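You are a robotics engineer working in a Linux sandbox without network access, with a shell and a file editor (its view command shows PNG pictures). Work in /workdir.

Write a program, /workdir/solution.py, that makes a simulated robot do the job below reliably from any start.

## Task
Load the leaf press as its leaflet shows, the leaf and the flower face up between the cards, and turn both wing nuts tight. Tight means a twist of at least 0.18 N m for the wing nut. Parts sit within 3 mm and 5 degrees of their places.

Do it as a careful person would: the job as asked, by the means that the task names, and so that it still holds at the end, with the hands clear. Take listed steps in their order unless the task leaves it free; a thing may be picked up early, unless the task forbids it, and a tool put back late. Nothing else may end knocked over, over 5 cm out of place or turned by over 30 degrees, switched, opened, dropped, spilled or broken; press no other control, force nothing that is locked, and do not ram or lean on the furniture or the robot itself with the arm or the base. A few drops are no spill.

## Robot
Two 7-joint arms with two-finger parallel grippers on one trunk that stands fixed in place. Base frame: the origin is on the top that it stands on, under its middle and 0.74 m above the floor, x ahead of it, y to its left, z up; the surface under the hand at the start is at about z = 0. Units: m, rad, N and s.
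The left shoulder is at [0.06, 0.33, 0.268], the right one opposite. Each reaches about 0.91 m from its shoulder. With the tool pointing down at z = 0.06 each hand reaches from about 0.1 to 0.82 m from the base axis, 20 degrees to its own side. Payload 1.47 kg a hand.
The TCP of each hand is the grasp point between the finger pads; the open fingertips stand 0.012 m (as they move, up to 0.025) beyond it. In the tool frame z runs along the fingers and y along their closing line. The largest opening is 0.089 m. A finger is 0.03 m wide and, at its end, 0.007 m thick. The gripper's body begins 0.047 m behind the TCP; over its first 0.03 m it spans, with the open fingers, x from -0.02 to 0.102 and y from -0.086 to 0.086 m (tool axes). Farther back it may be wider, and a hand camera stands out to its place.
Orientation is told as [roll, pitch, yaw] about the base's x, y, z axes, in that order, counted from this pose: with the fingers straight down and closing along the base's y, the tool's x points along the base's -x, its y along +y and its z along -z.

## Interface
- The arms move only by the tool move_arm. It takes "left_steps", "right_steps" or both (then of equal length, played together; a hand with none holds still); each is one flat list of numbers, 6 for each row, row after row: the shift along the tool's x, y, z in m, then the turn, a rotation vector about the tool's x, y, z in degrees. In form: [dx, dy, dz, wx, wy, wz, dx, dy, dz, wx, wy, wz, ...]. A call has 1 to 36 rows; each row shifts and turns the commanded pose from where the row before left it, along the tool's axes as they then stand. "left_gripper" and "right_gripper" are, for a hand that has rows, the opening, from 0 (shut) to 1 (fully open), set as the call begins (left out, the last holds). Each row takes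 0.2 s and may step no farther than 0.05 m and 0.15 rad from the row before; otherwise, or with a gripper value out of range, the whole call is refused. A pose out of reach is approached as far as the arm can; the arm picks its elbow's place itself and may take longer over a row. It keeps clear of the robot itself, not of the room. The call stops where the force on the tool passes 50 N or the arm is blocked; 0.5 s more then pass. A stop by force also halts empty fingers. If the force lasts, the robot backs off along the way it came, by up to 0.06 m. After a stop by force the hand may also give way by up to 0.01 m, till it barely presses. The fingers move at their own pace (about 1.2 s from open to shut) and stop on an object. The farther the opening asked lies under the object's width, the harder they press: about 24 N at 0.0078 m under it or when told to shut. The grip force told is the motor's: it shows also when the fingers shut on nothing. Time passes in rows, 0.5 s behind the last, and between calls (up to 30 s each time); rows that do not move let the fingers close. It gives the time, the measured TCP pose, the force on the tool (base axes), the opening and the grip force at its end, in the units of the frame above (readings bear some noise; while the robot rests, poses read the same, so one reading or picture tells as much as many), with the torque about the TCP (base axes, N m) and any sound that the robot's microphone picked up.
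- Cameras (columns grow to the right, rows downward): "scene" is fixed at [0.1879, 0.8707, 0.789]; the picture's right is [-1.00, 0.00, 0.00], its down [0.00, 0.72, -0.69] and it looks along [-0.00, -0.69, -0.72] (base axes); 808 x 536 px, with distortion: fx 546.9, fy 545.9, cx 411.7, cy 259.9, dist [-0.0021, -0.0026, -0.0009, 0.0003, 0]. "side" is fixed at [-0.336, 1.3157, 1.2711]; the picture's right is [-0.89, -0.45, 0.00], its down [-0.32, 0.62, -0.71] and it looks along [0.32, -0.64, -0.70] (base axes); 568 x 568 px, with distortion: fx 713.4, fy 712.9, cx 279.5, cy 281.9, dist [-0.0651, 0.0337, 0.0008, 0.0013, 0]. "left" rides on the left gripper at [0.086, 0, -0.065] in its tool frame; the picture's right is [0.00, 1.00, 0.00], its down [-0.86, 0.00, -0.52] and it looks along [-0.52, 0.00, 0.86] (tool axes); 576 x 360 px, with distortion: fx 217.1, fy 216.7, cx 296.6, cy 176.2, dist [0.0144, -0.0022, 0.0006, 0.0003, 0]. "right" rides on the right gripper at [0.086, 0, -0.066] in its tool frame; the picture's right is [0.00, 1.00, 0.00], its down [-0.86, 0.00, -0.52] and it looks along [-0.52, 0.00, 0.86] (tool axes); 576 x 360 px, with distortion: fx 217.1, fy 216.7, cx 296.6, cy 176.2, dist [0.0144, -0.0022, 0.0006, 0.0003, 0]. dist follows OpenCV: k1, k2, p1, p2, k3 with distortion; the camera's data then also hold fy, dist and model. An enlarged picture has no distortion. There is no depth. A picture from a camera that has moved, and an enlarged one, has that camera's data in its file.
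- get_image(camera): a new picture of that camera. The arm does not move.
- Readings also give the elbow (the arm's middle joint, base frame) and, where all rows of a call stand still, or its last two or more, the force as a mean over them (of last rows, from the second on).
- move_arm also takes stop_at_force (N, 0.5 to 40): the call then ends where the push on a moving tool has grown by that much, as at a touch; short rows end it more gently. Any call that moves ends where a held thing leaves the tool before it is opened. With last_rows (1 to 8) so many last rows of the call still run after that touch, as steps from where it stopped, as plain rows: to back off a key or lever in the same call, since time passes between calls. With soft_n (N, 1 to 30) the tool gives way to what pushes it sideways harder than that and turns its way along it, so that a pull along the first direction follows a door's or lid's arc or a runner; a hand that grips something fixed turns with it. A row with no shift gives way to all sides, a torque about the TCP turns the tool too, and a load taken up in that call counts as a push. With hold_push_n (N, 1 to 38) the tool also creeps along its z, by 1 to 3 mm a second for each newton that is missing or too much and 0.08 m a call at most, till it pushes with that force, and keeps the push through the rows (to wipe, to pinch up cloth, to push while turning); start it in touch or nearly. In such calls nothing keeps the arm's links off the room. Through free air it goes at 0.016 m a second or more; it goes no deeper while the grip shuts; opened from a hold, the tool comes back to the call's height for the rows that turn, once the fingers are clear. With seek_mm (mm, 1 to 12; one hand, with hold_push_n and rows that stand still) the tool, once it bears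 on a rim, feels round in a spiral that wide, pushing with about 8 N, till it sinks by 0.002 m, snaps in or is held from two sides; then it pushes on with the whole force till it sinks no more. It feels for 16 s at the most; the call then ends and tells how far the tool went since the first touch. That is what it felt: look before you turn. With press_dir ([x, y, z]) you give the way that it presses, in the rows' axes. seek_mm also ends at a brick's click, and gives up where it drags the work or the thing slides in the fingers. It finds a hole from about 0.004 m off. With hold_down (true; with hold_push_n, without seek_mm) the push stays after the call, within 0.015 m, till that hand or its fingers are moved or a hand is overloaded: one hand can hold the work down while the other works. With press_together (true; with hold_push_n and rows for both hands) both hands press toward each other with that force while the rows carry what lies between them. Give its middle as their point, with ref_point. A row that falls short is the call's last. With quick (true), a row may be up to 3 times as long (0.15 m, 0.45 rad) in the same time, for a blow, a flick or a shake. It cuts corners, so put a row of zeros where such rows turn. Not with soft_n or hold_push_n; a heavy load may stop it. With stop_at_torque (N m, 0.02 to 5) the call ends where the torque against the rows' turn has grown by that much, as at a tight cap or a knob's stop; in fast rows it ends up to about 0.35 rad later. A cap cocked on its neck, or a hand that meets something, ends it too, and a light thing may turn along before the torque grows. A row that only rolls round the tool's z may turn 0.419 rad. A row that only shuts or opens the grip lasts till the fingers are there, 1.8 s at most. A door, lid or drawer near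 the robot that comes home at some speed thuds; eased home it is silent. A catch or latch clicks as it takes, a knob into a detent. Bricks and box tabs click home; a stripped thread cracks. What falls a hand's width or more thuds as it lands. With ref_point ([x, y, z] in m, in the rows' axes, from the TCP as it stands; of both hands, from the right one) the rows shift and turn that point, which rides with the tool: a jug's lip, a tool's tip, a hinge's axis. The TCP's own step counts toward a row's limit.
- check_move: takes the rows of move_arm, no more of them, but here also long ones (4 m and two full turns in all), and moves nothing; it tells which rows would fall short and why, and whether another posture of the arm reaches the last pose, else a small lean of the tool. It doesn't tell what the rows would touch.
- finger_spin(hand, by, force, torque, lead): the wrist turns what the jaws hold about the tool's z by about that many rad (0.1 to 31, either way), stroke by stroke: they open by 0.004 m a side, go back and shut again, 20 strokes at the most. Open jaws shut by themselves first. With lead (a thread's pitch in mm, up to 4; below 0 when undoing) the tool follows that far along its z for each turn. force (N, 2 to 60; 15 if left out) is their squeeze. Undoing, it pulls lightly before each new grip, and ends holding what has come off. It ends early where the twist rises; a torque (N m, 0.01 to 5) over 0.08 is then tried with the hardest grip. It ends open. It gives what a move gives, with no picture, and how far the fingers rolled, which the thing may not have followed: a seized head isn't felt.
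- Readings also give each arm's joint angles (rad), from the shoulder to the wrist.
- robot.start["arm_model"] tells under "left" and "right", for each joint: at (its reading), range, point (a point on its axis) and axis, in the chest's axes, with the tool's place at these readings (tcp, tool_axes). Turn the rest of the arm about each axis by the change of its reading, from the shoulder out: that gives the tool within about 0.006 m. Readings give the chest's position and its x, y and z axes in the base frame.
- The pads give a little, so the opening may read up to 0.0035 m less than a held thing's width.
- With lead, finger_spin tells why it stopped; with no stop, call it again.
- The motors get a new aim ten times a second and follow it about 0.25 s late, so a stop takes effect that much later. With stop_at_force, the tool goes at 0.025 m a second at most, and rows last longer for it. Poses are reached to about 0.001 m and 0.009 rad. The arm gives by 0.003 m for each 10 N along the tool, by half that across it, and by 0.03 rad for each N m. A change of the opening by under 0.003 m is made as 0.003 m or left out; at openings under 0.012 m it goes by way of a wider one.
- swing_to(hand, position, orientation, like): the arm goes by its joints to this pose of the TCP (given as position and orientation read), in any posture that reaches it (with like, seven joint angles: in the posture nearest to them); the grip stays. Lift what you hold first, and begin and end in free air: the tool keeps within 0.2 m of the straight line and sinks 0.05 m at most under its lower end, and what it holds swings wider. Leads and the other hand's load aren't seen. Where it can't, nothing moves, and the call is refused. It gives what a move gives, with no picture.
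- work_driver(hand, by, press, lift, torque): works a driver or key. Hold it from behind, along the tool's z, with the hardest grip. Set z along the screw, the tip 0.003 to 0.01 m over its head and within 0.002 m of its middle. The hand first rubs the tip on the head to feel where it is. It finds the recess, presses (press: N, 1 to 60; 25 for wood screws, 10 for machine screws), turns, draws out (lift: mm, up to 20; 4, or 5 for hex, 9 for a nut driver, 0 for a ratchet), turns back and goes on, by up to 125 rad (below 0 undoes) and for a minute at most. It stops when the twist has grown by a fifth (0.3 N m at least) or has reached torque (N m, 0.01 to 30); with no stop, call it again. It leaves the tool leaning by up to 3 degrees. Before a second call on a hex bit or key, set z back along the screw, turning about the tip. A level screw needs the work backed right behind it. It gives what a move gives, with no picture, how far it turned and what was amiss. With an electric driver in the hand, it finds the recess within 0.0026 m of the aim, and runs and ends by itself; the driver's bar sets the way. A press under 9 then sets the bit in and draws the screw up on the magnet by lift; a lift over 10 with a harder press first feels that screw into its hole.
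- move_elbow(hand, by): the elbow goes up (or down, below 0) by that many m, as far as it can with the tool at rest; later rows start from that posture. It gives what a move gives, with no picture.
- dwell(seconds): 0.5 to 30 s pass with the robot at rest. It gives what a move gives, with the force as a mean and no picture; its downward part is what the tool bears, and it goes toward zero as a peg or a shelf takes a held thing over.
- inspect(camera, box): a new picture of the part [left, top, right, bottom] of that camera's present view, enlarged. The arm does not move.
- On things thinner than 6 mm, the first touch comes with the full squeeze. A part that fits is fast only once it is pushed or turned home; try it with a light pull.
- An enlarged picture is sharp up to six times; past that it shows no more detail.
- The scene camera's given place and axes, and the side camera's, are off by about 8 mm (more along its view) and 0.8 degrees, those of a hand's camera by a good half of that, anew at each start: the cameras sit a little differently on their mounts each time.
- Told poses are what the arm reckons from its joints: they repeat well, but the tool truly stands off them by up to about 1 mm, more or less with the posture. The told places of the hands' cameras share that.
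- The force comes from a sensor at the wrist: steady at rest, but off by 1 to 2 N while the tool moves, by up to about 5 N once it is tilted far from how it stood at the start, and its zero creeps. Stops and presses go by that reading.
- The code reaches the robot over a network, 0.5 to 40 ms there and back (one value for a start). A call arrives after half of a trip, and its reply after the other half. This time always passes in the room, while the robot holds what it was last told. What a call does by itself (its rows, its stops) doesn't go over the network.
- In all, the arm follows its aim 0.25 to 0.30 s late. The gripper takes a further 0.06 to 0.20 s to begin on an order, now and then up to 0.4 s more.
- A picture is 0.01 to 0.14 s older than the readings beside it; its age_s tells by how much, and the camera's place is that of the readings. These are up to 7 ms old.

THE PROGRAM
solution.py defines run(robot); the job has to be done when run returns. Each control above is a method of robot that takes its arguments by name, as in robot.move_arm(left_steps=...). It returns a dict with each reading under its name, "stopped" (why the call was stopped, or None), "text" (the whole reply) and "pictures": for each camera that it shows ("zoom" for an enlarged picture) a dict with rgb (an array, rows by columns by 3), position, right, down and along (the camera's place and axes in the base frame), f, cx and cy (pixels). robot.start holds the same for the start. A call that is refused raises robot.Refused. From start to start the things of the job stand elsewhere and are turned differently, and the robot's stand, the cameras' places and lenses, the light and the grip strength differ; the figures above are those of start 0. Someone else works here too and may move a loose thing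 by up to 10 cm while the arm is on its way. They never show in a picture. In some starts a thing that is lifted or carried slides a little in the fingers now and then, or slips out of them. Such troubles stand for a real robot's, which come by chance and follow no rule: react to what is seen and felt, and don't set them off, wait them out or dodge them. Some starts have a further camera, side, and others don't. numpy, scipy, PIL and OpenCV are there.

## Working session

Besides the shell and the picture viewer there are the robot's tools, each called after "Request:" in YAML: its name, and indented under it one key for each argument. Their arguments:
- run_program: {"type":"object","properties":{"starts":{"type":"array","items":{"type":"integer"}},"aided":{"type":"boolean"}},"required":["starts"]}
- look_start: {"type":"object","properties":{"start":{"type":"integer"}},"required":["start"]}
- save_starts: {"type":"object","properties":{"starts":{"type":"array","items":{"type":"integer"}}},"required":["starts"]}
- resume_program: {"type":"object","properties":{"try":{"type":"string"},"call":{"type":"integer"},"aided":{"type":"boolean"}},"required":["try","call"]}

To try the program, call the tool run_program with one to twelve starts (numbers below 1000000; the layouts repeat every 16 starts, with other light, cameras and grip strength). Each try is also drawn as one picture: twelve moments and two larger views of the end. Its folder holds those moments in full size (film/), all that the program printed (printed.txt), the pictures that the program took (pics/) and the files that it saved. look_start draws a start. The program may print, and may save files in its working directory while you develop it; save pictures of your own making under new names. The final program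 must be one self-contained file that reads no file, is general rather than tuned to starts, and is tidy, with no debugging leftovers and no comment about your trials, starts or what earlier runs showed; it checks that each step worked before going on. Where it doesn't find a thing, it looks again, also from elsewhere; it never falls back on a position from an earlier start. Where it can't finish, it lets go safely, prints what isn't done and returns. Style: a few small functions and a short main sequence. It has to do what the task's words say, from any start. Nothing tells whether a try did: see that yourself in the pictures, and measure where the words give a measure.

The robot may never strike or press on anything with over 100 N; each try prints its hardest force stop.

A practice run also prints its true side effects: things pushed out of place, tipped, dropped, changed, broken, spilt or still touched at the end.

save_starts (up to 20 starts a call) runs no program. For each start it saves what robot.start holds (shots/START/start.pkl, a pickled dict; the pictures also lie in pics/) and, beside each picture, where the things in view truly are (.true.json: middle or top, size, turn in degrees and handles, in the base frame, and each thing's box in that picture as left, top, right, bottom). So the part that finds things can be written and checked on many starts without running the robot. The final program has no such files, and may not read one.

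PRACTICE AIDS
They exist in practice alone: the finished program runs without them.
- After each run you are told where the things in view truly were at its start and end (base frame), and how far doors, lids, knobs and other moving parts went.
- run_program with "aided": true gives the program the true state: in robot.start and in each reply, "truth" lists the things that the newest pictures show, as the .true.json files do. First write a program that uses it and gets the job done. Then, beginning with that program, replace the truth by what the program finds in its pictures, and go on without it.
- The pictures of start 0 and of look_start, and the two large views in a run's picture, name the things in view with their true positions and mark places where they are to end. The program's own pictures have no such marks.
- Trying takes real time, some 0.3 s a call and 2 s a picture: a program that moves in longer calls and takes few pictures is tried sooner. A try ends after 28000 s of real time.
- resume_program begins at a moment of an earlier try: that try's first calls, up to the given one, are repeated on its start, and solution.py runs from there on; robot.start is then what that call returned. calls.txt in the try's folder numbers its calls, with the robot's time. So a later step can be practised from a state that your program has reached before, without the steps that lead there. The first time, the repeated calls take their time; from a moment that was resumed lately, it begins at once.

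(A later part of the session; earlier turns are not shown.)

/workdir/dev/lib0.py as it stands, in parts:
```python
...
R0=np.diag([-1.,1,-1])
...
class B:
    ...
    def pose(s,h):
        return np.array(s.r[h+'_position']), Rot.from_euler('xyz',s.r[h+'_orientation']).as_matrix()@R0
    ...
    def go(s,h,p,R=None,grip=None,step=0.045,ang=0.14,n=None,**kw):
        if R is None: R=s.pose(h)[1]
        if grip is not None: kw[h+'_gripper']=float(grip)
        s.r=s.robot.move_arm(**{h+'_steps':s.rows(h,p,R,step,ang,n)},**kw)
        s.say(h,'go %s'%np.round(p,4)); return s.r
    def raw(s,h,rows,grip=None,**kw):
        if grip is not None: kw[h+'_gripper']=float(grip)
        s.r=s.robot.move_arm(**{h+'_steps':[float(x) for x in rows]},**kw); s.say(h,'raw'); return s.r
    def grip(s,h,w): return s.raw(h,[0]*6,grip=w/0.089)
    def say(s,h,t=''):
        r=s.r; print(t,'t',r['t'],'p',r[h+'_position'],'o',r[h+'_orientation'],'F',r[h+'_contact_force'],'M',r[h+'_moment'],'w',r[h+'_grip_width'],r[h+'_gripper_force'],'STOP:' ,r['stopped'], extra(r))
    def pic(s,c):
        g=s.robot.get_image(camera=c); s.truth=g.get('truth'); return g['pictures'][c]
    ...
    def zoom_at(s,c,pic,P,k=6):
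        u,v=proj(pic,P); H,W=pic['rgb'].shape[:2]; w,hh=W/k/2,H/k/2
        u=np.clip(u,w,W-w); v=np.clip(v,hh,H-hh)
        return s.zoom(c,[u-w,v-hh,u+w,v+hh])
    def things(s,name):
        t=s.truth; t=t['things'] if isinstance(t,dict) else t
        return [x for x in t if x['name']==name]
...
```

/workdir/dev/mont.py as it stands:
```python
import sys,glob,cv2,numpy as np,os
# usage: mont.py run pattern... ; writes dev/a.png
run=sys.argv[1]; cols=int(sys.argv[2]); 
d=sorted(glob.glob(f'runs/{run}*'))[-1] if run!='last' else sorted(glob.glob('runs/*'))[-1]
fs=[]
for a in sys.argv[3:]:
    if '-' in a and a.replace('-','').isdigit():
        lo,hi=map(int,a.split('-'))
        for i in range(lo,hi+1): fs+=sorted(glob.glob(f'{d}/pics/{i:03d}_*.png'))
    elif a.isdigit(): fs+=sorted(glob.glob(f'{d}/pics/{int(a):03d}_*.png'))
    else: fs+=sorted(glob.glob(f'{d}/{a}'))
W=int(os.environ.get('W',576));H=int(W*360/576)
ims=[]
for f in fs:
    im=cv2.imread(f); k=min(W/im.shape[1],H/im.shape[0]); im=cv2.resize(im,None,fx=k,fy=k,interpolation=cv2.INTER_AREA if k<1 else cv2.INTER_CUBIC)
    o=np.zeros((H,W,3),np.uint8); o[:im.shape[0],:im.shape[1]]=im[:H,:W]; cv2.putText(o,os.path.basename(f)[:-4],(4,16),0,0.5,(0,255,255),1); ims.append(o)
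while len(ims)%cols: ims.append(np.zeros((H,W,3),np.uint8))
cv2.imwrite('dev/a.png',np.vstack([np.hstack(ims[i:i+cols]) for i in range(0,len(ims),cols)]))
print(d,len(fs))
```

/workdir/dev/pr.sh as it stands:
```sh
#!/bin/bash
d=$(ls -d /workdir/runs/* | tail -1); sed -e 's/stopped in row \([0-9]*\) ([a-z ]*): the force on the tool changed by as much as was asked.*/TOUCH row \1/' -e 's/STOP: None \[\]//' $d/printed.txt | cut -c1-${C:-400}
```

View /workdir/dev/a.png

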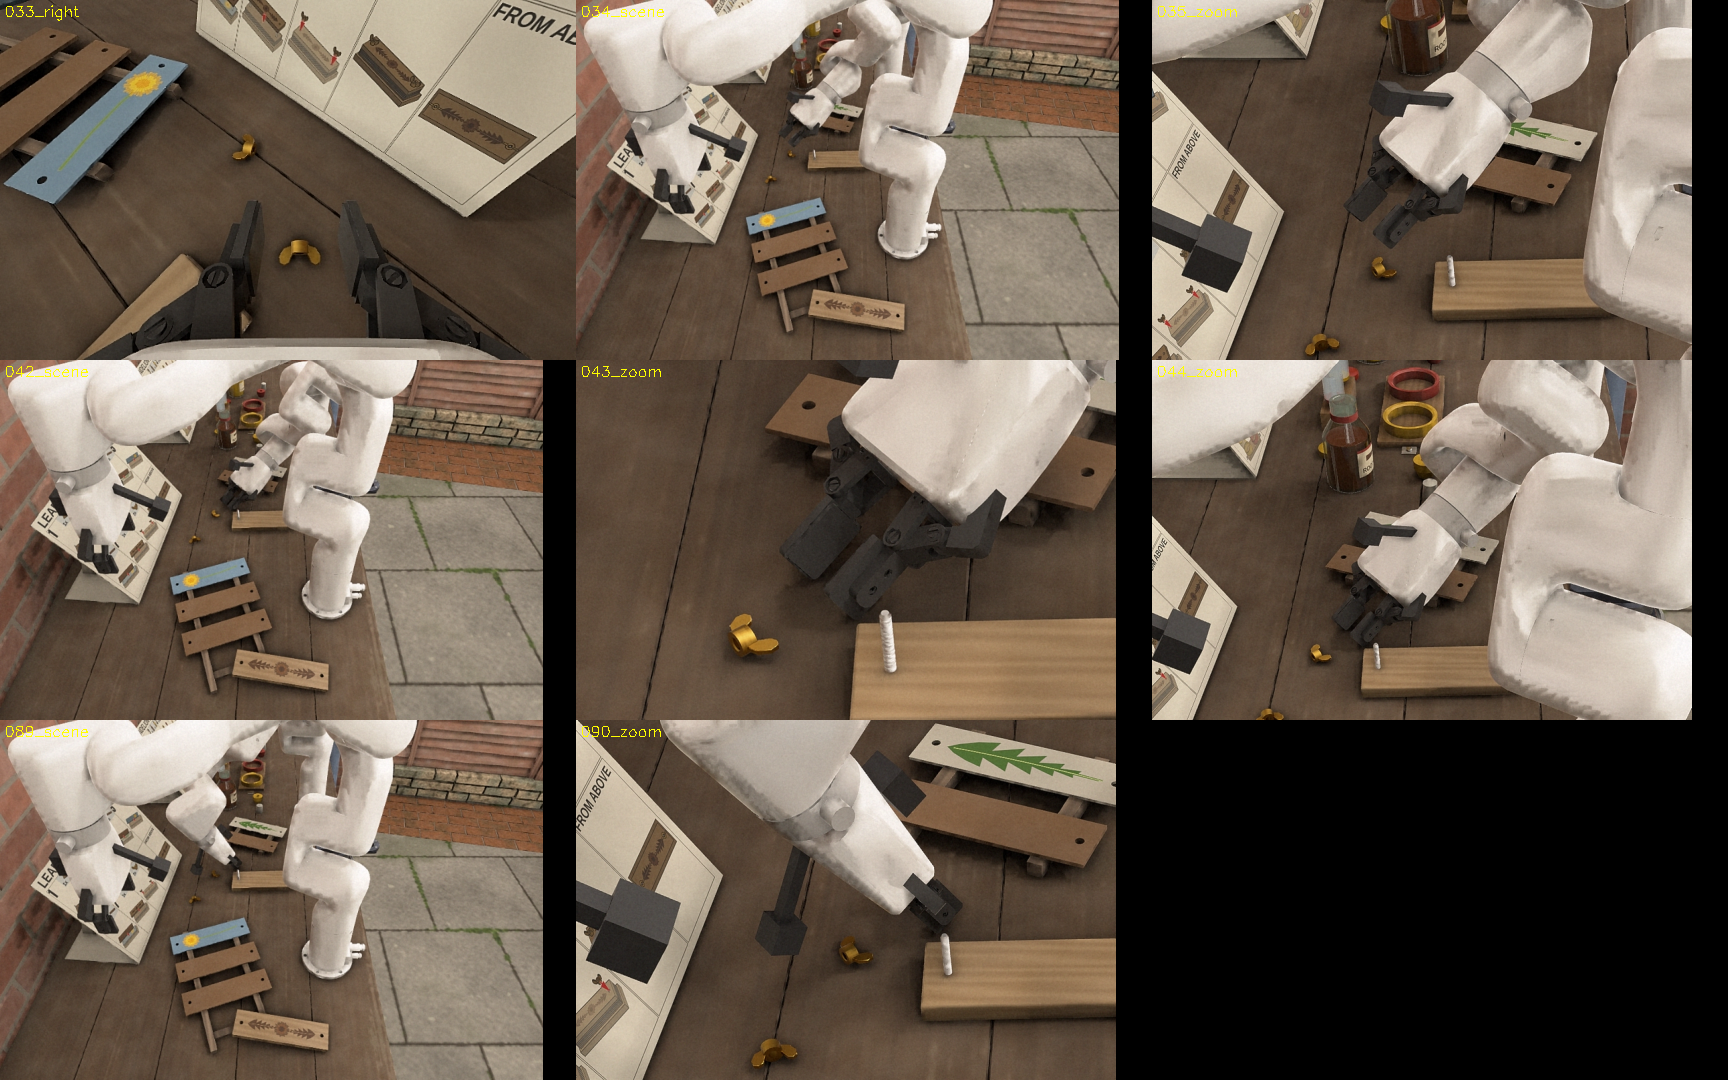

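```bash
cd /workdir; cat > dev/t1.py <<'EOF'
import cv2,json,numpy as np
def load(f):
    p=json.load(open(f+'.json')); p={k:(np.array(v) if isinstance(v,list) else v) for k,v in p.items()}; p['rgb']=cv2.imread(f+'.png'); return p
def rect(p,c,yaw,z,size,res):
    n=int(size/res); g=(np.arange(n)-n/2)*res
    U,V=np.meshgrid(g,-g); a=np.radians(yaw)
    P=np.stack([c[0]+U*np.cos(a)-V*np.sin(a),c[1]+U*np.sin(a)+V*np.cos(a),np.full_like(U,z)],-1)-p['position']
    d=P@p['along']; u=p['cx']+p['f']*(P@p['right'])/d; v=p['cy']+p['f']*(P@p['down'])/d
    return cv2.remap(p['rgb'],u.astype('f'),v.astype('f'),cv2.INTER_CUBIC)
ims=[rect(load('runs/004_start8/pics/012_zoom'),[0.337,-0.096],155,0.008,0.05,0.05/800),rect(load('runs/004_start8/pics/013_zoom'),[0.423,-0.118],211,0.008,0.05,0.05/800)]
for im in ims:
    for k in range(0,800,80): im[k,::4]=255; im[::4,k]=255
cv2.imwrite('dev/a.png',np.hstack(ims))
EOF
python3 dev/t1.py
cat dev/lib0.py > solution.py; cat >> solution.py <<'EOF'
def frame(az,lean):
    a=np.array([np.cos(np.radians(az)),np.sin(np.radians(az)),0]); l=np.radians(lean)
    z=a*np.sin(l)+np.array([0,0,-np.cos(l)]); x=a*np.cos(l)+np.array([0,0,np.sin(l)])
    return np.column_stack([x,np.cross(z,x),z])
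def run(robot):
    b=B(robot)
    h='right'
    b.go(h,[0.38,-0.05,0.2],R0)
    b.go(h,[0.36,-0.0,0.15],frame(40,0))
    a=frame(40,0)[:,0]
    G=np.array([0.378,0.027,0.007])-a*0.004
    g=np.array([-0.0098,0,0.0215])
    R=frame(40,60); p=G-R@g
    b.go(h,p+[0,0,0.04],R,grip=0.044/0.089)
    b.go(h,p+[0,0,0.01],R)
    b.go(h,p,R,stop_at_force=3)
    P=b.pic(h); b.zoom_at(h,P,G,4)
    b.grip(h,0.029)
    b.zoom_at(h,P,G,4)
    b.go(h,p+[0,0,0.04],R)
    b.zoom_at(h,P,G,4); s=b.pic('scene'); b.zoom_at('scene',s,G+[0,0,0.04],6); print(b.things('wing nut'))
    R=frame(40,-30); G2=np.array([0.365,0.0,0.013]); p=G2-R@g
    b.go(h,p+[0,0,0.04],R)
    b.go(h,p+[0,0,0.01],R)
    b.go(h,p,R,stop_at_force=2,step=0.002)
    s=b.pic('scene'); b.zoom_at('scene',s,G2,6); print(b.things('wing nut'))
    b.grip(h,0.042)
    s=b.pic('scene'); b.zoom_at('scene',s,G2,6); print(b.things('wing nut'))
    b.go(h,p+[0,0,0.04],R)
    b.go(h,G2+[0,0,0.05],frame(40,0))
    P=b.pic(h); b.zoom_at(h,P,G2,5); print(b.things('wing nut'))
EOF
```

```text
(no output)
```

View /workdir/dev/a.png

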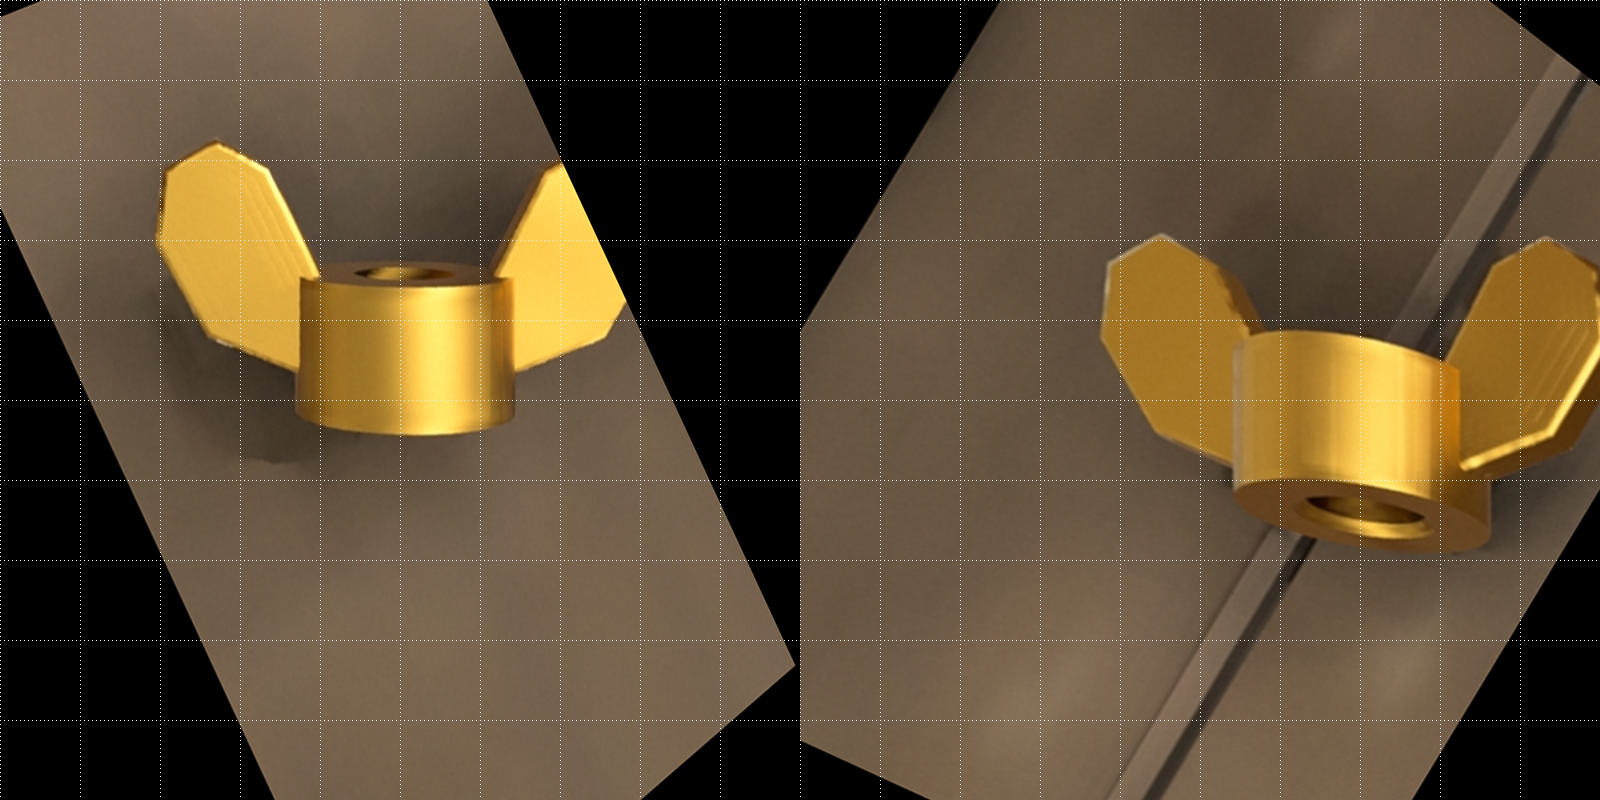

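Request:
run_program:
  starts: [0]
  aided: true

```text
start 0: the program ran to its end; ended at 23 s after 25 calls; force stops 0; side effects: none; picture: runs/006_start0/film.png
truly, at the start (base frame, m): press base middle [0.216, 0.057, 0.027], turned 2.0 degrees; corrugated card middle [0.33, 0.353, 0.016], turned 20.0 degrees; leaf blotter middle [0.254, -0.208, 0.016], turned -21.0 degrees; corrugated card middle [0.3, 0.433, 0.016], turned 20.0 degrees; flower blotter middle [0.359, 0.272, 0.016], turned 20.0 degrees; corrugated card middle [0.285, -0.127, 0.016], turned -21.0 degrees; top board middle [0.176, 0.526, 0.018], turned 174.0 degrees; wing nut middle [0.423, 0.137, 0.007], turned -157.0 degrees; wing nut middle [0.378, 0.027, 0.007], turned -50.0 degrees; leaf press leaflet middle [0.608, 0.136, 0.133], turned -94.0 degrees; long slatted rest middle [0.315, 0.393, 0.007], turned -70.0 degrees; short slatted rest middle [0.269, -0.167, 0.007], turned -111.0 degrees; mesh screen middle [0.357, 0.761, 0.06], turned 0.0 degrees; mesh screen middle [0.357, 0.797, 0.06], turned 0.0 degrees
truly, at the end (base frame, m): press base middle [0.216, 0.057, 0.027], turned 2.0 degrees; corrugated card middle [0.33, 0.353, 0.016], turned 20.0 degrees; leaf blotter middle [0.254, -0.208, 0.016], turned -21.0 degrees; corrugated card middle [0.3, 0.433, 0.016], turned 20.0 degrees; flower blotter middle [0.359, 0.272, 0.016], turned 20.0 degrees; corrugated card middle [0.285, -0.127, 0.016], turned -21.0 degrees; top board middle [0.176, 0.526, 0.018], turned 174.0 degrees; wing nut middle [0.423, 0.137, 0.007], turned -157.0 degrees; wing nut middle [0.367, 0.002, 0.009], turned -50.0 degrees; short slatted rest middle [0.269, -0.167, 0.007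], turned -111.0 degrees; leaf press leaflet middle [0.608, 0.136, 0.133], turned -94.0 degrees; airlock bell middle [0.252, -0.325, 0.016], turned -90.0 degrees; long slatted rest middle [0.315, 0.393, 0.007], turned -70.0 degrees; root brew flagon middle [0.377, -0.375, 0.068], turned -90.0 degrees; yellow bung middle [0.262, -0.395, 0.014], turned -90.0 degrees; mesh screen middle [0.357, 0.761, 0.06], turned 0.0 degrees
: None []
go [0.3644 0.0156 0.0662] t 13.6 p [0.3645, 0.0164, 0.0664] o [-0.004, 1.047, -2.445] F [0.0, -0.3, -0.1] M [0.05, 0.06, 0.01] w 0.0326 18.6 STOP: None []
[{'name': 'wing nut', 'centre': [0.423, 0.137, 0.007], 'size': [0.033, 0.014, 0.018], 'yaw': -157.0, 'tilt': 90, 'foot_top_z': [0.0, 0.014]}, {'name': 'wing nut', 'centre': [0.378, 0.028, 0.048], 'size': [0.033, 0.014, 0.018], 'yaw': -50.0, 'tilt': 90, 'foot_top_z': [0.04, 0.055]}]
go [0.3797 0.0124 0.0667] t 16.8 p [0.3801, 0.0122, 0.0667] o [0.0, -0.525, -2.443] F [0.3, -0.1, -0.1] M [0.02, 0.04, -0.04] w 0.0326 18.5 STOP: None []
go [0.3797 0.0124 0.0367] t 17.6 p [0.3795, 0.0114, 0.0361] o [0.0, -0.525, -2.443] F [0.1, 0.2, 0.0] M [-0.01, 0.02, -0.02] w 0.0326 18.6 STOP: None []
go [0.3797 0.0124 0.0267] t 19.4 p [0.3804, 0.0133, 0.029] o [0.0, -0.525, -2.443] F [0.2, 0.3, 0.4] M [-0.01, 0.02, -0.01] w 0.0326 18.6 STOP: stopped in row 5 (right hand): the force on the tool changed by as much as was asked; the commanded pose now lies on the row's line, as far along as the tool got ["stopped in row 5 (right hand): the force on the tool changed by as much as was asked; the commanded pose now lies on the row's line, as far along as the tool got"]
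[{'name': 'wing nut', 'centre': [0.423, 0.137, 0.007], 'size': [0.033, 0.014, 0.018], 'yaw': -157.0, 'tilt': 90, 'foot_top_z': [0.0, 0.014]}, {'name': 'wing nut', 'centre': [0.366, 0.001, 0.011], 'size': [0.033, 0.014, 0.018], 'yaw': -50.0, 'tilt': 0, 'foot_top_z': [0.002, 0.02]}]
raw t 20.6 p [0.3804, 0.0133, 0.0289] o [0.0, -0.525, -2.443] F [0.0, 0.3, -0.1] M [-0.03, 0.01, 0.0] w 0.0422 0.1 STOP: None []
[{'name': 'wing nut', 'centre': [0.423, 0.137, 0.007], 'size': [0.033, 0.014, 0.018], 'yaw': -157.0, 'tilt': 90, 'foot_top_z': [0.0, 0.014]}, {'name': 'wing nut', 'centre': [0.367, 0.002, 0.009], 'size': [0.033, 0.014, 0.018], 'yaw': -50.0, 'tilt': 0, 'foot_top_z': [0.0, 0.018]}]
go [0.3797 0.0124 0.0667] t 21.4 p [0.3794, 0.0123, 0.0668] o [0.0, -0.524, -2.443] F [0.6, 0.2, 0.0] M [-0.02, 0.08, -0.04] w 0.0422 0.1 STOP: None []
go [0.365 0.    0.063] t 22.7 p [0.3651, 0.0001, 0.0625] o [0.002, 0.005, -2.454] F [0.2, -0.1, 0.0] M [0.02, 0.04, 0.0] w 0.0422 0.1 STOP: None []
[{'name': 'wing nut', 'centre': [0.423, 0.137, 0.007], 'size': [0.033, 0.014, 0.018], 'yaw': -157.0, 'tilt': 90, 'foot_top_z': [0.0, 0.014]}, {'name': 'wing nut', 'centre': [0.367, 0.002, 0.009], 'size': [0.033, 0.014, 0.018], 'yaw': -50.0, 'tilt': 0, 'foot_top_z': [0.0, 0.018]}]
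```

```bash
cd /workdir; dev/pr.sh; python3 dev/mont.py last 3 'pics/*zoom.png'; cp dev/a.png dev/b.png
```

```text
go [ 0.38 -0.05  0.2 ] t 2.1 p [0.3805, -0.0492, 0.2008] o [0.0, 0.0, -0.002] F [-0.1, 0.1, -0.1] M [-0.01, -0.01, -0.01] w 0.0887 0.1 
go [ 0.36 -0.    0.15] t 7.0 p [0.3601, -0.0013, 0.1496] o [0.003, 0.0, -2.442] F [0.1, 0.1, 0.1] M [-0.02, 0.02, 0.0] w 0.0887 0.1 
go [0.3644 0.0156 0.0662] t 9.8 p [0.3636, 0.0161, 0.0664] o [-0.007, 1.04, -2.452] F [0.5, -0.3, -0.1] M [0.07, 0.07, 0.05] w 0.0435 0.0 
go [0.3644 0.0156 0.0362] t 10.5 p [0.3652, 0.0152, 0.0364] o [0.005, 1.056, -2.437] F [0.3, 0.1, 0.0] M [0.03, 0.06, -0.01] w 0.0435 0.0 
go [0.3644 0.0156 0.0262] t 11.5 p [0.3636, 0.0152, 0.026] o [-0.003, 1.047, -2.445] F [0.4, 0.2, 0.1] M [0.01, 0.09, -0.02] w 0.0435 0.0 
raw t 12.8 p [0.3637, 0.0153, 0.0262] o [-0.005, 1.049, -2.445] F [0.3, 0.3, 0.4] M [0.01, 0.09, -0.02] w 0.0326 18.6 
go [0.3644 0.0156 0.0662] t 13.6 p [0.3645, 0.0164, 0.0664] o [-0.004, 1.047, -2.445] F [0.0, -0.3, -0.1] M [0.05, 0.06, 0.01] w 0.0326 18.6 
[{'name': 'wing nut', 'centre': [0.423, 0.137, 0.007], 'size': [0.033, 0.014, 0.018], 'yaw': -157.0, 'tilt': 90, 'foot_top_z': [0.0, 0.014]}, {'name': 'wing nut', 'centre': [0.378, 0.028, 0.048], 'size': [0.033, 0.014, 0.018], 'yaw': -50.0, 'tilt': 90, 'foot_top_z': [0.04, 0.055]}]
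go [0.3797 0.0124 0.0667] t 16.8 p [0.3801, 0.0122, 0.0667] o [0.0, -0.525, -2.443] F [0.3, -0.1, -0.1] M [0.02, 0.04, -0.04] w 0.0326 18.5 
go [0.3797 0.0124 0.0367] t 17.6 p [0.3795, 0.0114, 0.0361] o [0.0, -0.525, -2.443] F [0.1, 0.2, 0.0] M [-0.01, 0.02, -0.02] w 0.0326 18.6 
go [0.3797 0.0124 0.0267] t 19.4 p [0.3804, 0.0133, 0.029] o [0.0, -0.525, -2.443] F [0.2, 0.3, 0.4] M [-0.01, 0.02, -0.01] w 0.0326 18.6 STOP: TOUCH row 5
[{'name': 'wing nut', 'centre': [0.423, 0.137, 0.007], 'size': [0.033, 0.014, 0.018], 'yaw': -157.0, 'tilt': 90, 'foot_top_z': [0.0, 0.014]}, {'name': 'wing nut', 'centre': [0.366, 0.001, 0.011], 'size': [0.033, 0.014, 0.018], 'yaw': -50.0, 'tilt': 0, 'foot_top_z': [0.002, 0.02]}]
raw t 20.6 p [0.3804, 0.0133, 0.0289] o [0.0, -0.525, -2.443] F [0.0, 0.3, -0.1] M [-0.03, 0.01, 0.0] w 0.0422 0.1 
[{'name': 'wing nut', 'centre': [0.423, 0.137, 0.007], 'size': [0.033, 0.014, 0.018], 'yaw': -157.0, 'tilt': 90, 'foot_top_z': [0.0, 0.014]}, {'name': 'wing nut', 'centre': [0.367, 0.002, 0.009], 'size': [0.033, 0.014, 0.018], 'yaw': -50.0, 'tilt': 0, 'foot_top_z': [0.0, 0.018]}]
go [0.3797 0.0124 0.0667] t 21.4 p [0.3794, 0.0123, 0.0668] o [0.0, -0.524, -2.443] F [0.6, 0.2, 0.0] M [-0.02, 0.08, -0.04] w 0.0422 0.1 
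go [0.365 0.    0.063] t 22.7 p [0.3651, 0.0001, 0.0625] o [0.002, 0.005, -2.454] F [0.2, -0.1, 0.0] M [0.02, 0.04, 0.0] w 0.0422 0.1 
[{'name': 'wing nut', 'centre': [0.423, 0.137, 0.007], 'size': [0.033, 0.014, 0.018], 'yaw': -157.0, 'tilt': 90, 'foot_top_z': [0.0, 0.014]}, {'name': 'wing nut', 'centre': [0.367, 0.002, 0.009], 'size': [0.033, 0.014, 0.018], 'yaw': -50.0, 'tilt': 0, 'foot_top_z': [0.0, 0.018]}]
runs/006_start0 7
```

View /workdir/dev/b.png

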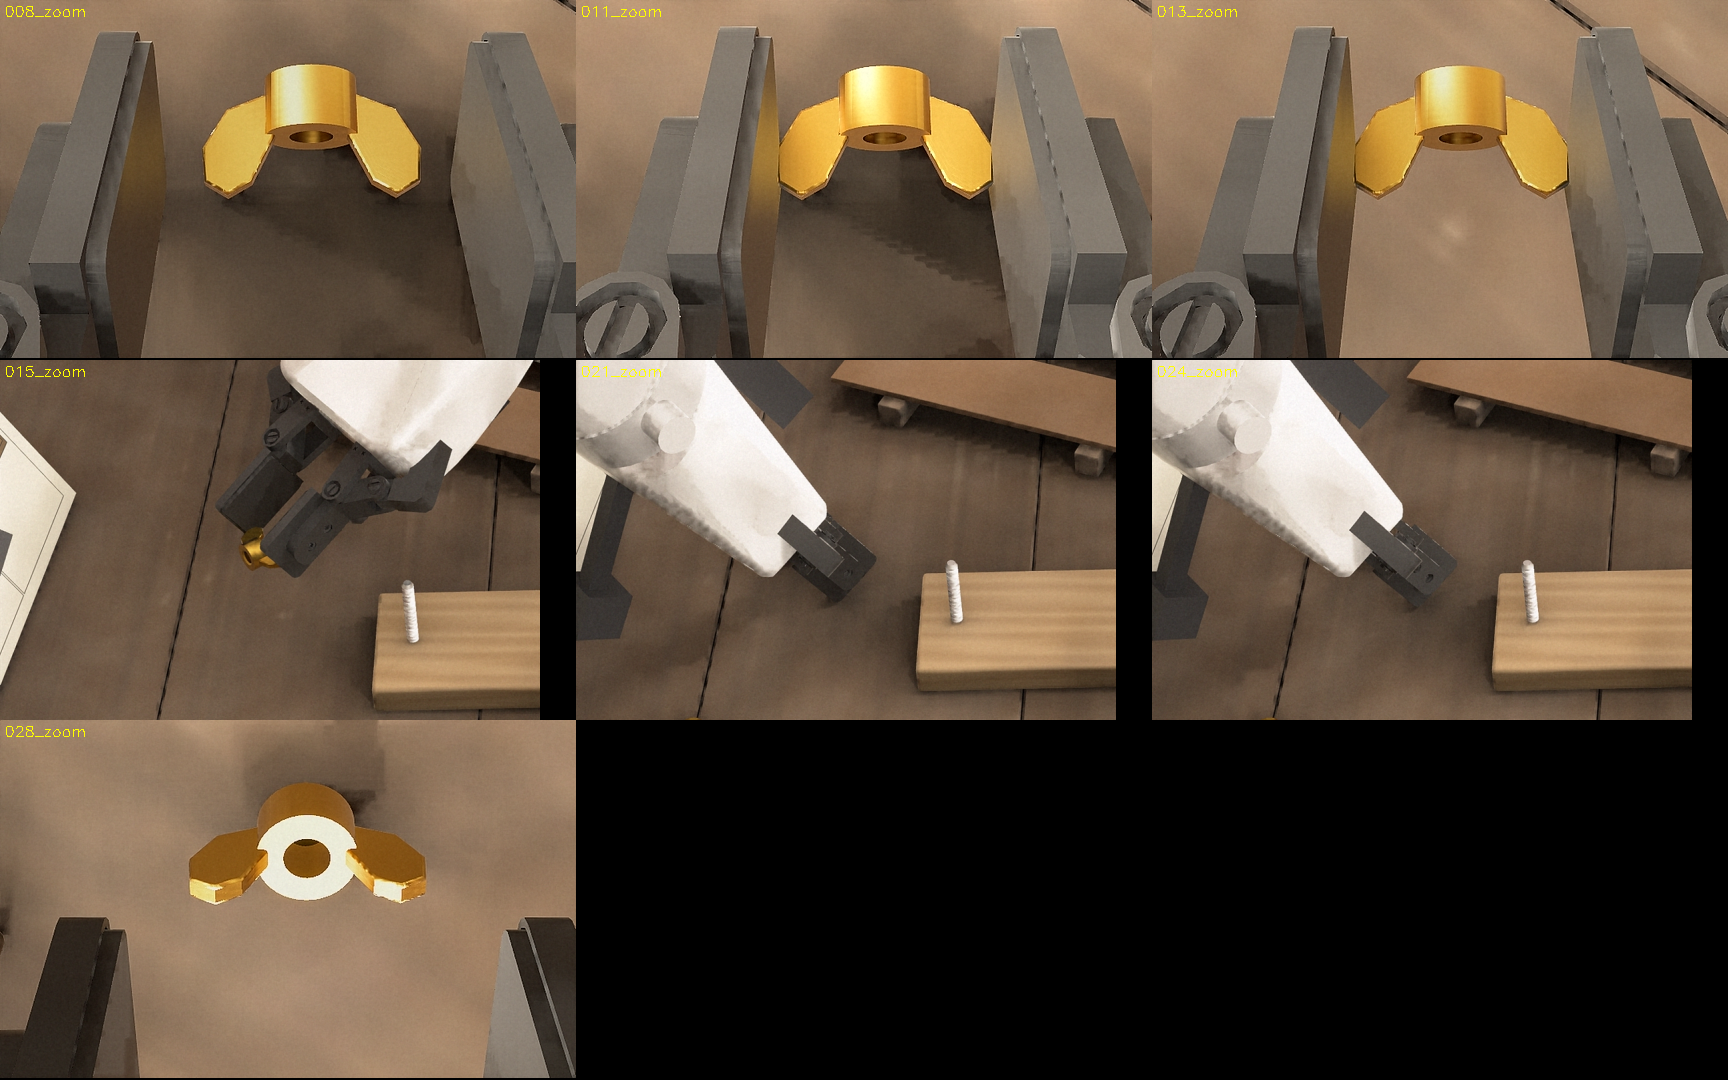

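```bash
cd /workdir; cat >> dev/lib0.py <<'EOF'
def frame(az,lean=0):
    a=np.array([np.cos(np.radians(az)),np.sin(np.radians(az)),0]); l=np.radians(lean)
    z=a*np.sin(l)+np.array([0,0,-np.cos(l)]); x=a*np.cos(l)+np.array([0,0,np.sin(l)])
    return np.column_stack([x,np.cross(z,x),z])
EOF
cat runs/006_start0/calls.txt | tail -5
cat dev/lib0.py > solution.py; cat >> solution.py <<'EOF'
def run(robot):
    b=B(robot)
    h='right'
    b.raw(h,[0]*6)
    R=frame(40)
    b.go(h,[0.367,0.002,0.0295],R)
    b.grip(h,0.029)
    b.go(h,[0.367,0.002,0.1],R)
    S=np.array([0.301,0.060,0.054])
    R=frame(120)
    b.go(h,S+[0,0,0.0295+0.005],R)
    P=b.pic(h); b.zoom_at(h,P,S+[0,0,0.005],5)
    b.go(h,S+[0,0,0.0295-0.006],R,stop_at_force=3,step=0.001)
    b.zoom_at(h,P,S+[0,0,0.005],5); b.pic(h); print(b.things('wing nut')[-1])
    b.raw(h,[0]*12,hold_push_n=4)
    for i in range(5):
        b.raw(h,[0,0,0,0,0,9]*4,hold_push_n=4); print(b.r['right_joint angles'])
    b.zoom_at(h,P,S+[0,0,0.005],5); b.pic(h); print(b.things('wing nut'), b.things('press base'))
    b.raw(h,[0,0,-0.001,0,0,0]*3,stop_at_force=4)
    b.raw(h,[0]*12,hold_push_n=2)
    b.r=robot.finger_spin(hand=h,by=12,lead=1.0); b.say(h,'spin')
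    P=b.pic(h);b.zoom_at(h,P,S+[0,0,0.005],5);  print(b.things('wing nut'), b.things('press base'))
EOF
```

```text
21 20.6 s inspect
22 21.4 s move_arm
23 22.7 s move_arm
24 22.7 s get_image
25 22.7 s inspect
```

Request:
resume_program:
  try: "006_start0"
  call: 23
  aided: true

```text
start 0: the program ran to its end; ended at 95 s after 23 calls; force stops 0; side effects: none; picture: runs/007_start0/film.png
truly, at the start (base frame, m): press base middle [0.216, 0.057, 0.027], turned 2.0 degrees; corrugated card middle [0.33, 0.353, 0.016], turned 20.0 degrees; leaf blotter middle [0.254, -0.208, 0.016], turned -21.0 degrees; corrugated card middle [0.3, 0.433, 0.016], turned 20.0 degrees; flower blotter middle [0.359, 0.272, 0.016], turned 20.0 degrees; corrugated card middle [0.285, -0.127, 0.016], turned -21.0 degrees; top board middle [0.176, 0.526, 0.018], turned 174.0 degrees; wing nut middle [0.423, 0.137, 0.007], turned -157.0 degrees; wing nut middle [0.378, 0.027, 0.007], turned -50.0 degrees; leaf press leaflet middle [0.608, 0.136, 0.133], turned -94.0 degrees; long slatted rest middle [0.315, 0.393, 0.007], turned -70.0 degrees; short slatted rest middle [0.269, -0.167, 0.007], turned -111.0 degrees; mesh screen middle [0.357, 0.761, 0.06], turned 0.0 degrees; mesh screen middle [0.357, 0.797, 0.06], turned 0.0 degrees
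truly, at the end (base frame, m): press base middle [0.213, 0.072, 0.027], turned -6.0 degrees; corrugated card middle [0.33, 0.353, 0.016], turned 20.0 degrees; leaf blotter middle [0.254, -0.208, 0.016], turned -21.0 degrees; corrugated card middle [0.3, 0.433, 0.016], turned 20.0 degrees; flower blotter middle [0.359, 0.272, 0.016], turned 20.0 degrees; corrugated card middle [0.285, -0.127, 0.016], turned -21.0 degrees; top board middle [0.176, 0.526, 0.018], turned 174.0 degrees; wing nut middle [0.423, 0.137, 0.007], turned -157.0 degrees; wing nut middle [0.299, 0.062, 0.058], turned -117.0 degrees; short slatted rest middle [0.269, -0.167, 0.007], turned -111.0 degrees; leaf press leaflet middle [0.608, 0.136, 0.133], turned -94.0 degrees; long slatted rest middle [0.315, 0.393, 0.007], turned -70.0 degrees; airlock bell middle [0.252, -0.325, 0.016], turned -90.0 degrees; mesh screen middle [0.357, 0.761, 0.06], turned 0.0 degrees; mesh screen middle [0.357, 0.797, 0.06], turned 0.0 degrees
se now lies on the row's line, as far along as the tool got"]
{'name': 'wing nut', 'centre': [0.301, 0.06, 0.061], 'size': [0.033, 0.014, 0.018], 'yaw': 30.0, 'tilt': 0, 'foot_top_z': [0.052, 0.07]}
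raw t 32.9 p [0.3009, 0.0601, 0.0808] o [0.0, 0.003, -1.049] F [-0.8, -2.1, 5.1] M [-0.06, 0.09, 0.01] w 0.0326 18.2 STOP: None []
raw t 34.3 p [0.3009, 0.0601, 0.0807] o [0.0, 0.003, -1.677] F [-1.2, -2.0, 5.5] M [-0.05, 0.09, 0.03] w 0.0326 18.7 STOP: None []
[-1.491, -0.237, 2.505, 2.269, 0.223, 0.689, -0.611]
raw t 35.6 p [0.301, 0.0601, 0.0807] o [0.0, 0.004, -2.304] F [-0.4, -0.9, 3.4] M [0.03, 0.08, 0.02] w 0.0326 18.7 STOP: None []
[-1.354, -0.267, 2.367, 2.267, 0.29, 0.7, -0.031]
raw t 36.9 p [0.301, 0.0601, 0.0806] o [0.0, 0.004, -2.934] F [-0.4, -0.8, 3.1] M [-0.04, 0.04, 0.03] w 0.0326 18.1 STOP: None []
[-1.216, -0.316, 2.225, 2.26, 0.379, 0.721, 0.536]
raw t 38.2 p [0.3011, 0.06, 0.0805] o [0.0, 0.0, 2.721] F [-0.6, -0.3, 3.2] M [0.01, 0.06, 0.03] w 0.0326 18.8 STOP: None []
[-1.087, -0.389, 2.086, 2.25, 0.501, 0.757, 1.077]
raw t 39.5 p [0.301, 0.0599, 0.0804] o [0.0, -0.004, 2.095] F [-0.8, -0.9, 2.9] M [-0.03, 0.09, 0.03] w 0.0326 18.6 STOP: None []
[-0.979, -0.49, 1.962, 2.238, 0.646, 0.815, 1.6]
[{'name': 'wing nut', 'centre': [0.423, 0.137, 0.007], 'size': [0.033, 0.014, 0.018], 'yaw': -157.0, 'tilt': 90, 'foot_top_z': [0.0, 0.014]}, {'name': 'wing nut', 'centre': [0.301, 0.06, 0.06], 'size': [0.033, 0.014, 0.018], 'yaw': -150.0, 'tilt': 0, 'foot_top_z': [0.051, 0.069]}] [{'name': 'press base', 'centre': [0.215, 0.057, 0.027], 'size': [0.21, 0.072, 0.054], 'yaw': 2.0, 'tilt': 0, 'foot_top_z': [0.0, 0.054]}]
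raw t 40.7 p [0.301, 0.0597, 0.0819] o [-0.002, -0.004, 2.095] F [0.4, 0.4, -1.7] M [-0.01, 0.0, -0.02] w 0.0326 18.2 STOP: None []
raw t 41.6 p [0.3012, 0.0602, 0.0805] o [0.0, -0.004, 2.096] F [1.1, -1.5, 2.4] M [-0.04, 0.06, 0.02] w 0.0326 18.3 STOP: None []
spin t 95.4 p [0.3, 0.0616, 0.079] o [0.005, -0.009, 2.669] F [0.4, 0.1, 0.0] M [-0.01, 0.06, 0.0] w 0.0483 0.1 STOP: None ['fingers rolled: 12.008', 'strokes: 5']
[{'name': 'wing nut', 'centre': [0.423, 0.137, 0.007], 'size': [0.033, 0.014, 0.018], 'yaw': -157.0, 'tilt': 90, 'foot_top_z': [0.0, 0.014]}, {'name': 'wing nut', 'centre': [0.299, 0.062, 0.058], 'size': [0.033, 0.014, 0.018], 'yaw': -117.0, 'tilt': 0, 'foot_top_z': [0.049, 0.067]}] [{'name': 'press base', 'centre': [0.213, 0.072, 0.027], 'size': [0.21, 0.072, 0.054], 'yaw': -6.0, 'tilt': 0, 'foot_top_z': [0.0, 0.054]}]
```

```bash
cd /workdir; C=700 dev/pr.sh; python3 dev/mont.py last 2 'pics/*zoom.png'
```

```text
raw t 23.4 p [0.3647, 0.0003, 0.0625] o [0.002, 0.004, -2.452] F [0.2, -0.1, -0.2] M [0.02, 0.03, 0.0] w 0.0422 0.1 
go [0.367  0.002  0.0295] t 24.2 p [0.3671, 0.0019, 0.0296] o [0.004, -0.004, -2.442] F [0.7, 0.1, 0.2] M [-0.01, 0.11, -0.01] w 0.0422 0.1 
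raw t 25.5 p [0.367, 0.0011, 0.0293] o [0.004, -0.004, -2.442] F [0.2, -0.1, 0.3] M [0.01, 0.03, -0.01] w 0.0326 18.4 
go [0.367 0.002 0.1  ] t 26.6 p [0.3674, 0.0025, 0.1004] o [-0.003, 0.0, -2.442] F [0.3, 0.0, -0.4] M [0.0, 0.05, 0.0] w 0.0326 18.4 
go [0.301  0.06   0.0885] t 29.1 p [0.3009, 0.0597, 0.0888] o [0.002, 0.002, -1.046] F [0.6, 0.1, 0.0] M [-0.01, 0.1, 0.0] w 0.0326 18.8 
go [0.301  0.06   0.0775] t 32.0 p [0.3009, 0.06, 0.0808] o [0.0, 0.003, -1.049] F [0.4, 0.0, 0.5] M [-0.01, 0.06, 0.0] w 0.0326 18.0 STOP: TOUCH row 11
{'name': 'wing nut', 'centre': [0.301, 0.06, 0.061], 'size': [0.033, 0.014, 0.018], 'yaw': 30.0, 'tilt': 0, 'foot_top_z': [0.052, 0.07]}
raw t 32.9 p [0.3009, 0.0601, 0.0808] o [0.0, 0.003, -1.049] F [-0.8, -2.1, 5.1] M [-0.06, 0.09, 0.01] w 0.0326 18.2 
raw t 34.3 p [0.3009, 0.0601, 0.0807] o [0.0, 0.003, -1.677] F [-1.2, -2.0, 5.5] M [-0.05, 0.09, 0.03] w 0.0326 18.7 
[-1.491, -0.237, 2.505, 2.269, 0.223, 0.689, -0.611]
raw t 35.6 p [0.301, 0.0601, 0.0807] o [0.0, 0.004, -2.304] F [-0.4, -0.9, 3.4] M [0.03, 0.08, 0.02] w 0.0326 18.7 
[-1.354, -0.267, 2.367, 2.267, 0.29, 0.7, -0.031]
raw t 36.9 p [0.301, 0.0601, 0.0806] o [0.0, 0.004, -2.934] F [-0.4, -0.8, 3.1] M [-0.04, 0.04, 0.03] w 0.0326 18.1 
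[-1.216, -0.316, 2.225, 2.26, 0.379, 0.721, 0.536]
raw t 38.2 p [0.3011, 0.06, 0.0805] o [0.0, 0.0, 2.721] F [-0.6, -0.3, 3.2] M [0.01, 0.06, 0.03] w 0.0326 18.8 
[-1.087, -0.389, 2.086, 2.25, 0.501, 0.757, 1.077]
raw t 39.5 p [0.301, 0.0599, 0.0804] o [0.0, -0.004, 2.095] F [-0.8, -0.9, 2.9] M [-0.03, 0.09, 0.03] w 0.0326 18.6 
[-0.979, -0.49, 1.962, 2.238, 0.646, 0.815, 1.6]
[{'name': 'wing nut', 'centre': [0.423, 0.137, 0.007], 'size': [0.033, 0.014, 0.018], 'yaw': -157.0, 'tilt': 90, 'foot_top_z': [0.0, 0.014]}, {'name': 'wing nut', 'centre': [0.301, 0.06, 0.06], 'size': [0.033, 0.014, 0.018], 'yaw': -150.0, 'tilt': 0, 'foot_top_z': [0.051, 0.069]}] [{'name': 'press base', 'centre': [0.215, 0.057, 0.027], 'size': [0.21, 0.072, 0.054], 'yaw': 2.0, 'tilt': 0, 'foot_top_z': [0.0, 0.054]}]
raw t 40.7 p [0.301, 0.0597, 0.0819] o [-0.002, -0.004, 2.095] F [0.4, 0.4, -1.7] M [-0.01, 0.0, -0.02] w 0.0326 18.2 
raw t 41.6 p [0.3012, 0.0602, 0.0805] o [0.0, -0.004, 2.096] F [1.1, -1.5, 2.4] M [-0.04, 0.06, 0.02] w 0.0326 18.3 
spin t 95.4 p [0.3, 0.0616, 0.079] o [0.005, -0.009, 2.669] F [0.4, 0.1, 0.0] M [-0.01, 0.06, 0.0] w 0.0483 0.1 STOP: None ['fingers rolled: 12.008', 'strokes: 5']
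[{'name': 'wing nut', 'centre': [0.423, 0.137, 0.007], 'size': [0.033, 0.014, 0.018], 'yaw': -157.0, 'tilt': 90, 'foot_top_z': [0.0, 0.014]}, {'name': 'wing nut', 'centre': [0.299, 0.062, 0.058], 'size': [0.033, 0.014, 0.018], 'yaw': -117.0, 'tilt': 0, 'foot_top_z': [0.049, 0.067]}] [{'name': 'press base', 'centre': [0.213, 0.072, 0.027], 'size': [0.21, 0.072, 0.054], 'yaw': -6.0, 'tilt': 0, 'foot_top_z': [0.0, 0.054]}]
runs/007_start0 4
```

View /workdir/dev/a.png

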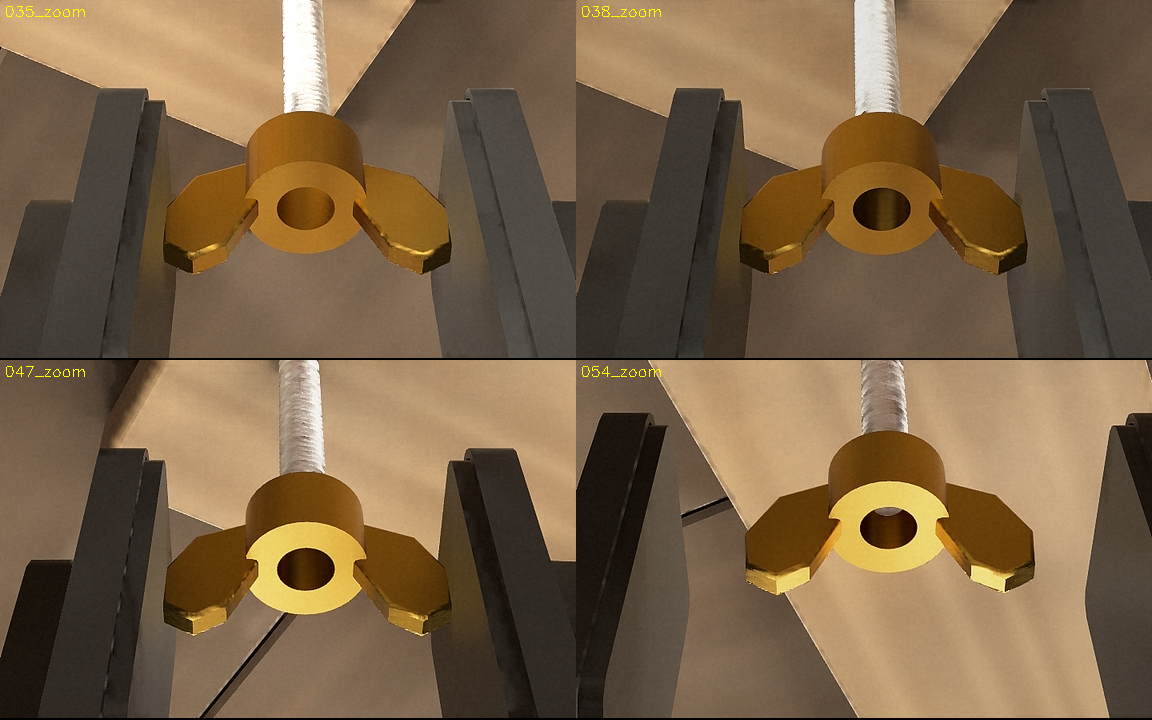

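```bash
cd /workdir; cat dev/lib0.py > solution.py; cat >> solution.py <<'EOF'
def run(robot):
    b=B(robot); out={}
    s=robot.start['pictures']['scene']
    b.go('left',[0.3,0.55,0.35],R0)
    h='right'
    p=np.array([0.33,-0.1,0.12])
    b.go(h,[0.35,-0.1,0.25],frame(90))
    def view(name,R,p):
        b.go(h,p,R)
        s=b.pic('scene'); out[name]=(b.zoom_at('scene',s,p-R[:,2]*0.11,2.2),b.pose(h),b.r[h+'_joint angles'])
    d=p-s['position']; d/=np.linalg.norm(d)
    print(d)
    # side view
    x=np.array([1.,0,0]); x-=d*(x@d); x/=np.linalg.norm(x)
    z=np.cross(x,d); z*=-np.sign(z[2])
    print(x,z)
    b.go(h,[0.35,-0.1,0.2],frame(0))
    view('side',np.column_stack([x,np.cross(z,x),z]),p)
    y=x; xx=np.cross(y,z)
    if xx[1]<0: y=-y; xx=-xx
    view('front',np.column_stack([xx,y,z]),p)
    b.grip(h,0.044)
    view('front44',np.column_stack([xx,y,z]),p)
    b.go(h,[0.35,-0.1,0.25],frame(30),grip=1)
    s=b.pic('scene'); out['pole']=b.zoom_at('scene',s,[0,0,0.1],2.5)
    b.go(h,[0.3,-0.05,0.2],frame(10,20)); out['pole2']=b.pic(h)
    b.go(h,[0.3,-0.05,0.2],frame(10,-20)); out['pole3']=b.pic(h)
    b.go(h,[0.28,-0.2,0.2],frame(-40,-10)); out['pole4']=b.pic(h)
    pickle.dump(out,open('hand.pkl','wb'))
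EOF
```

```text
(no output)
```

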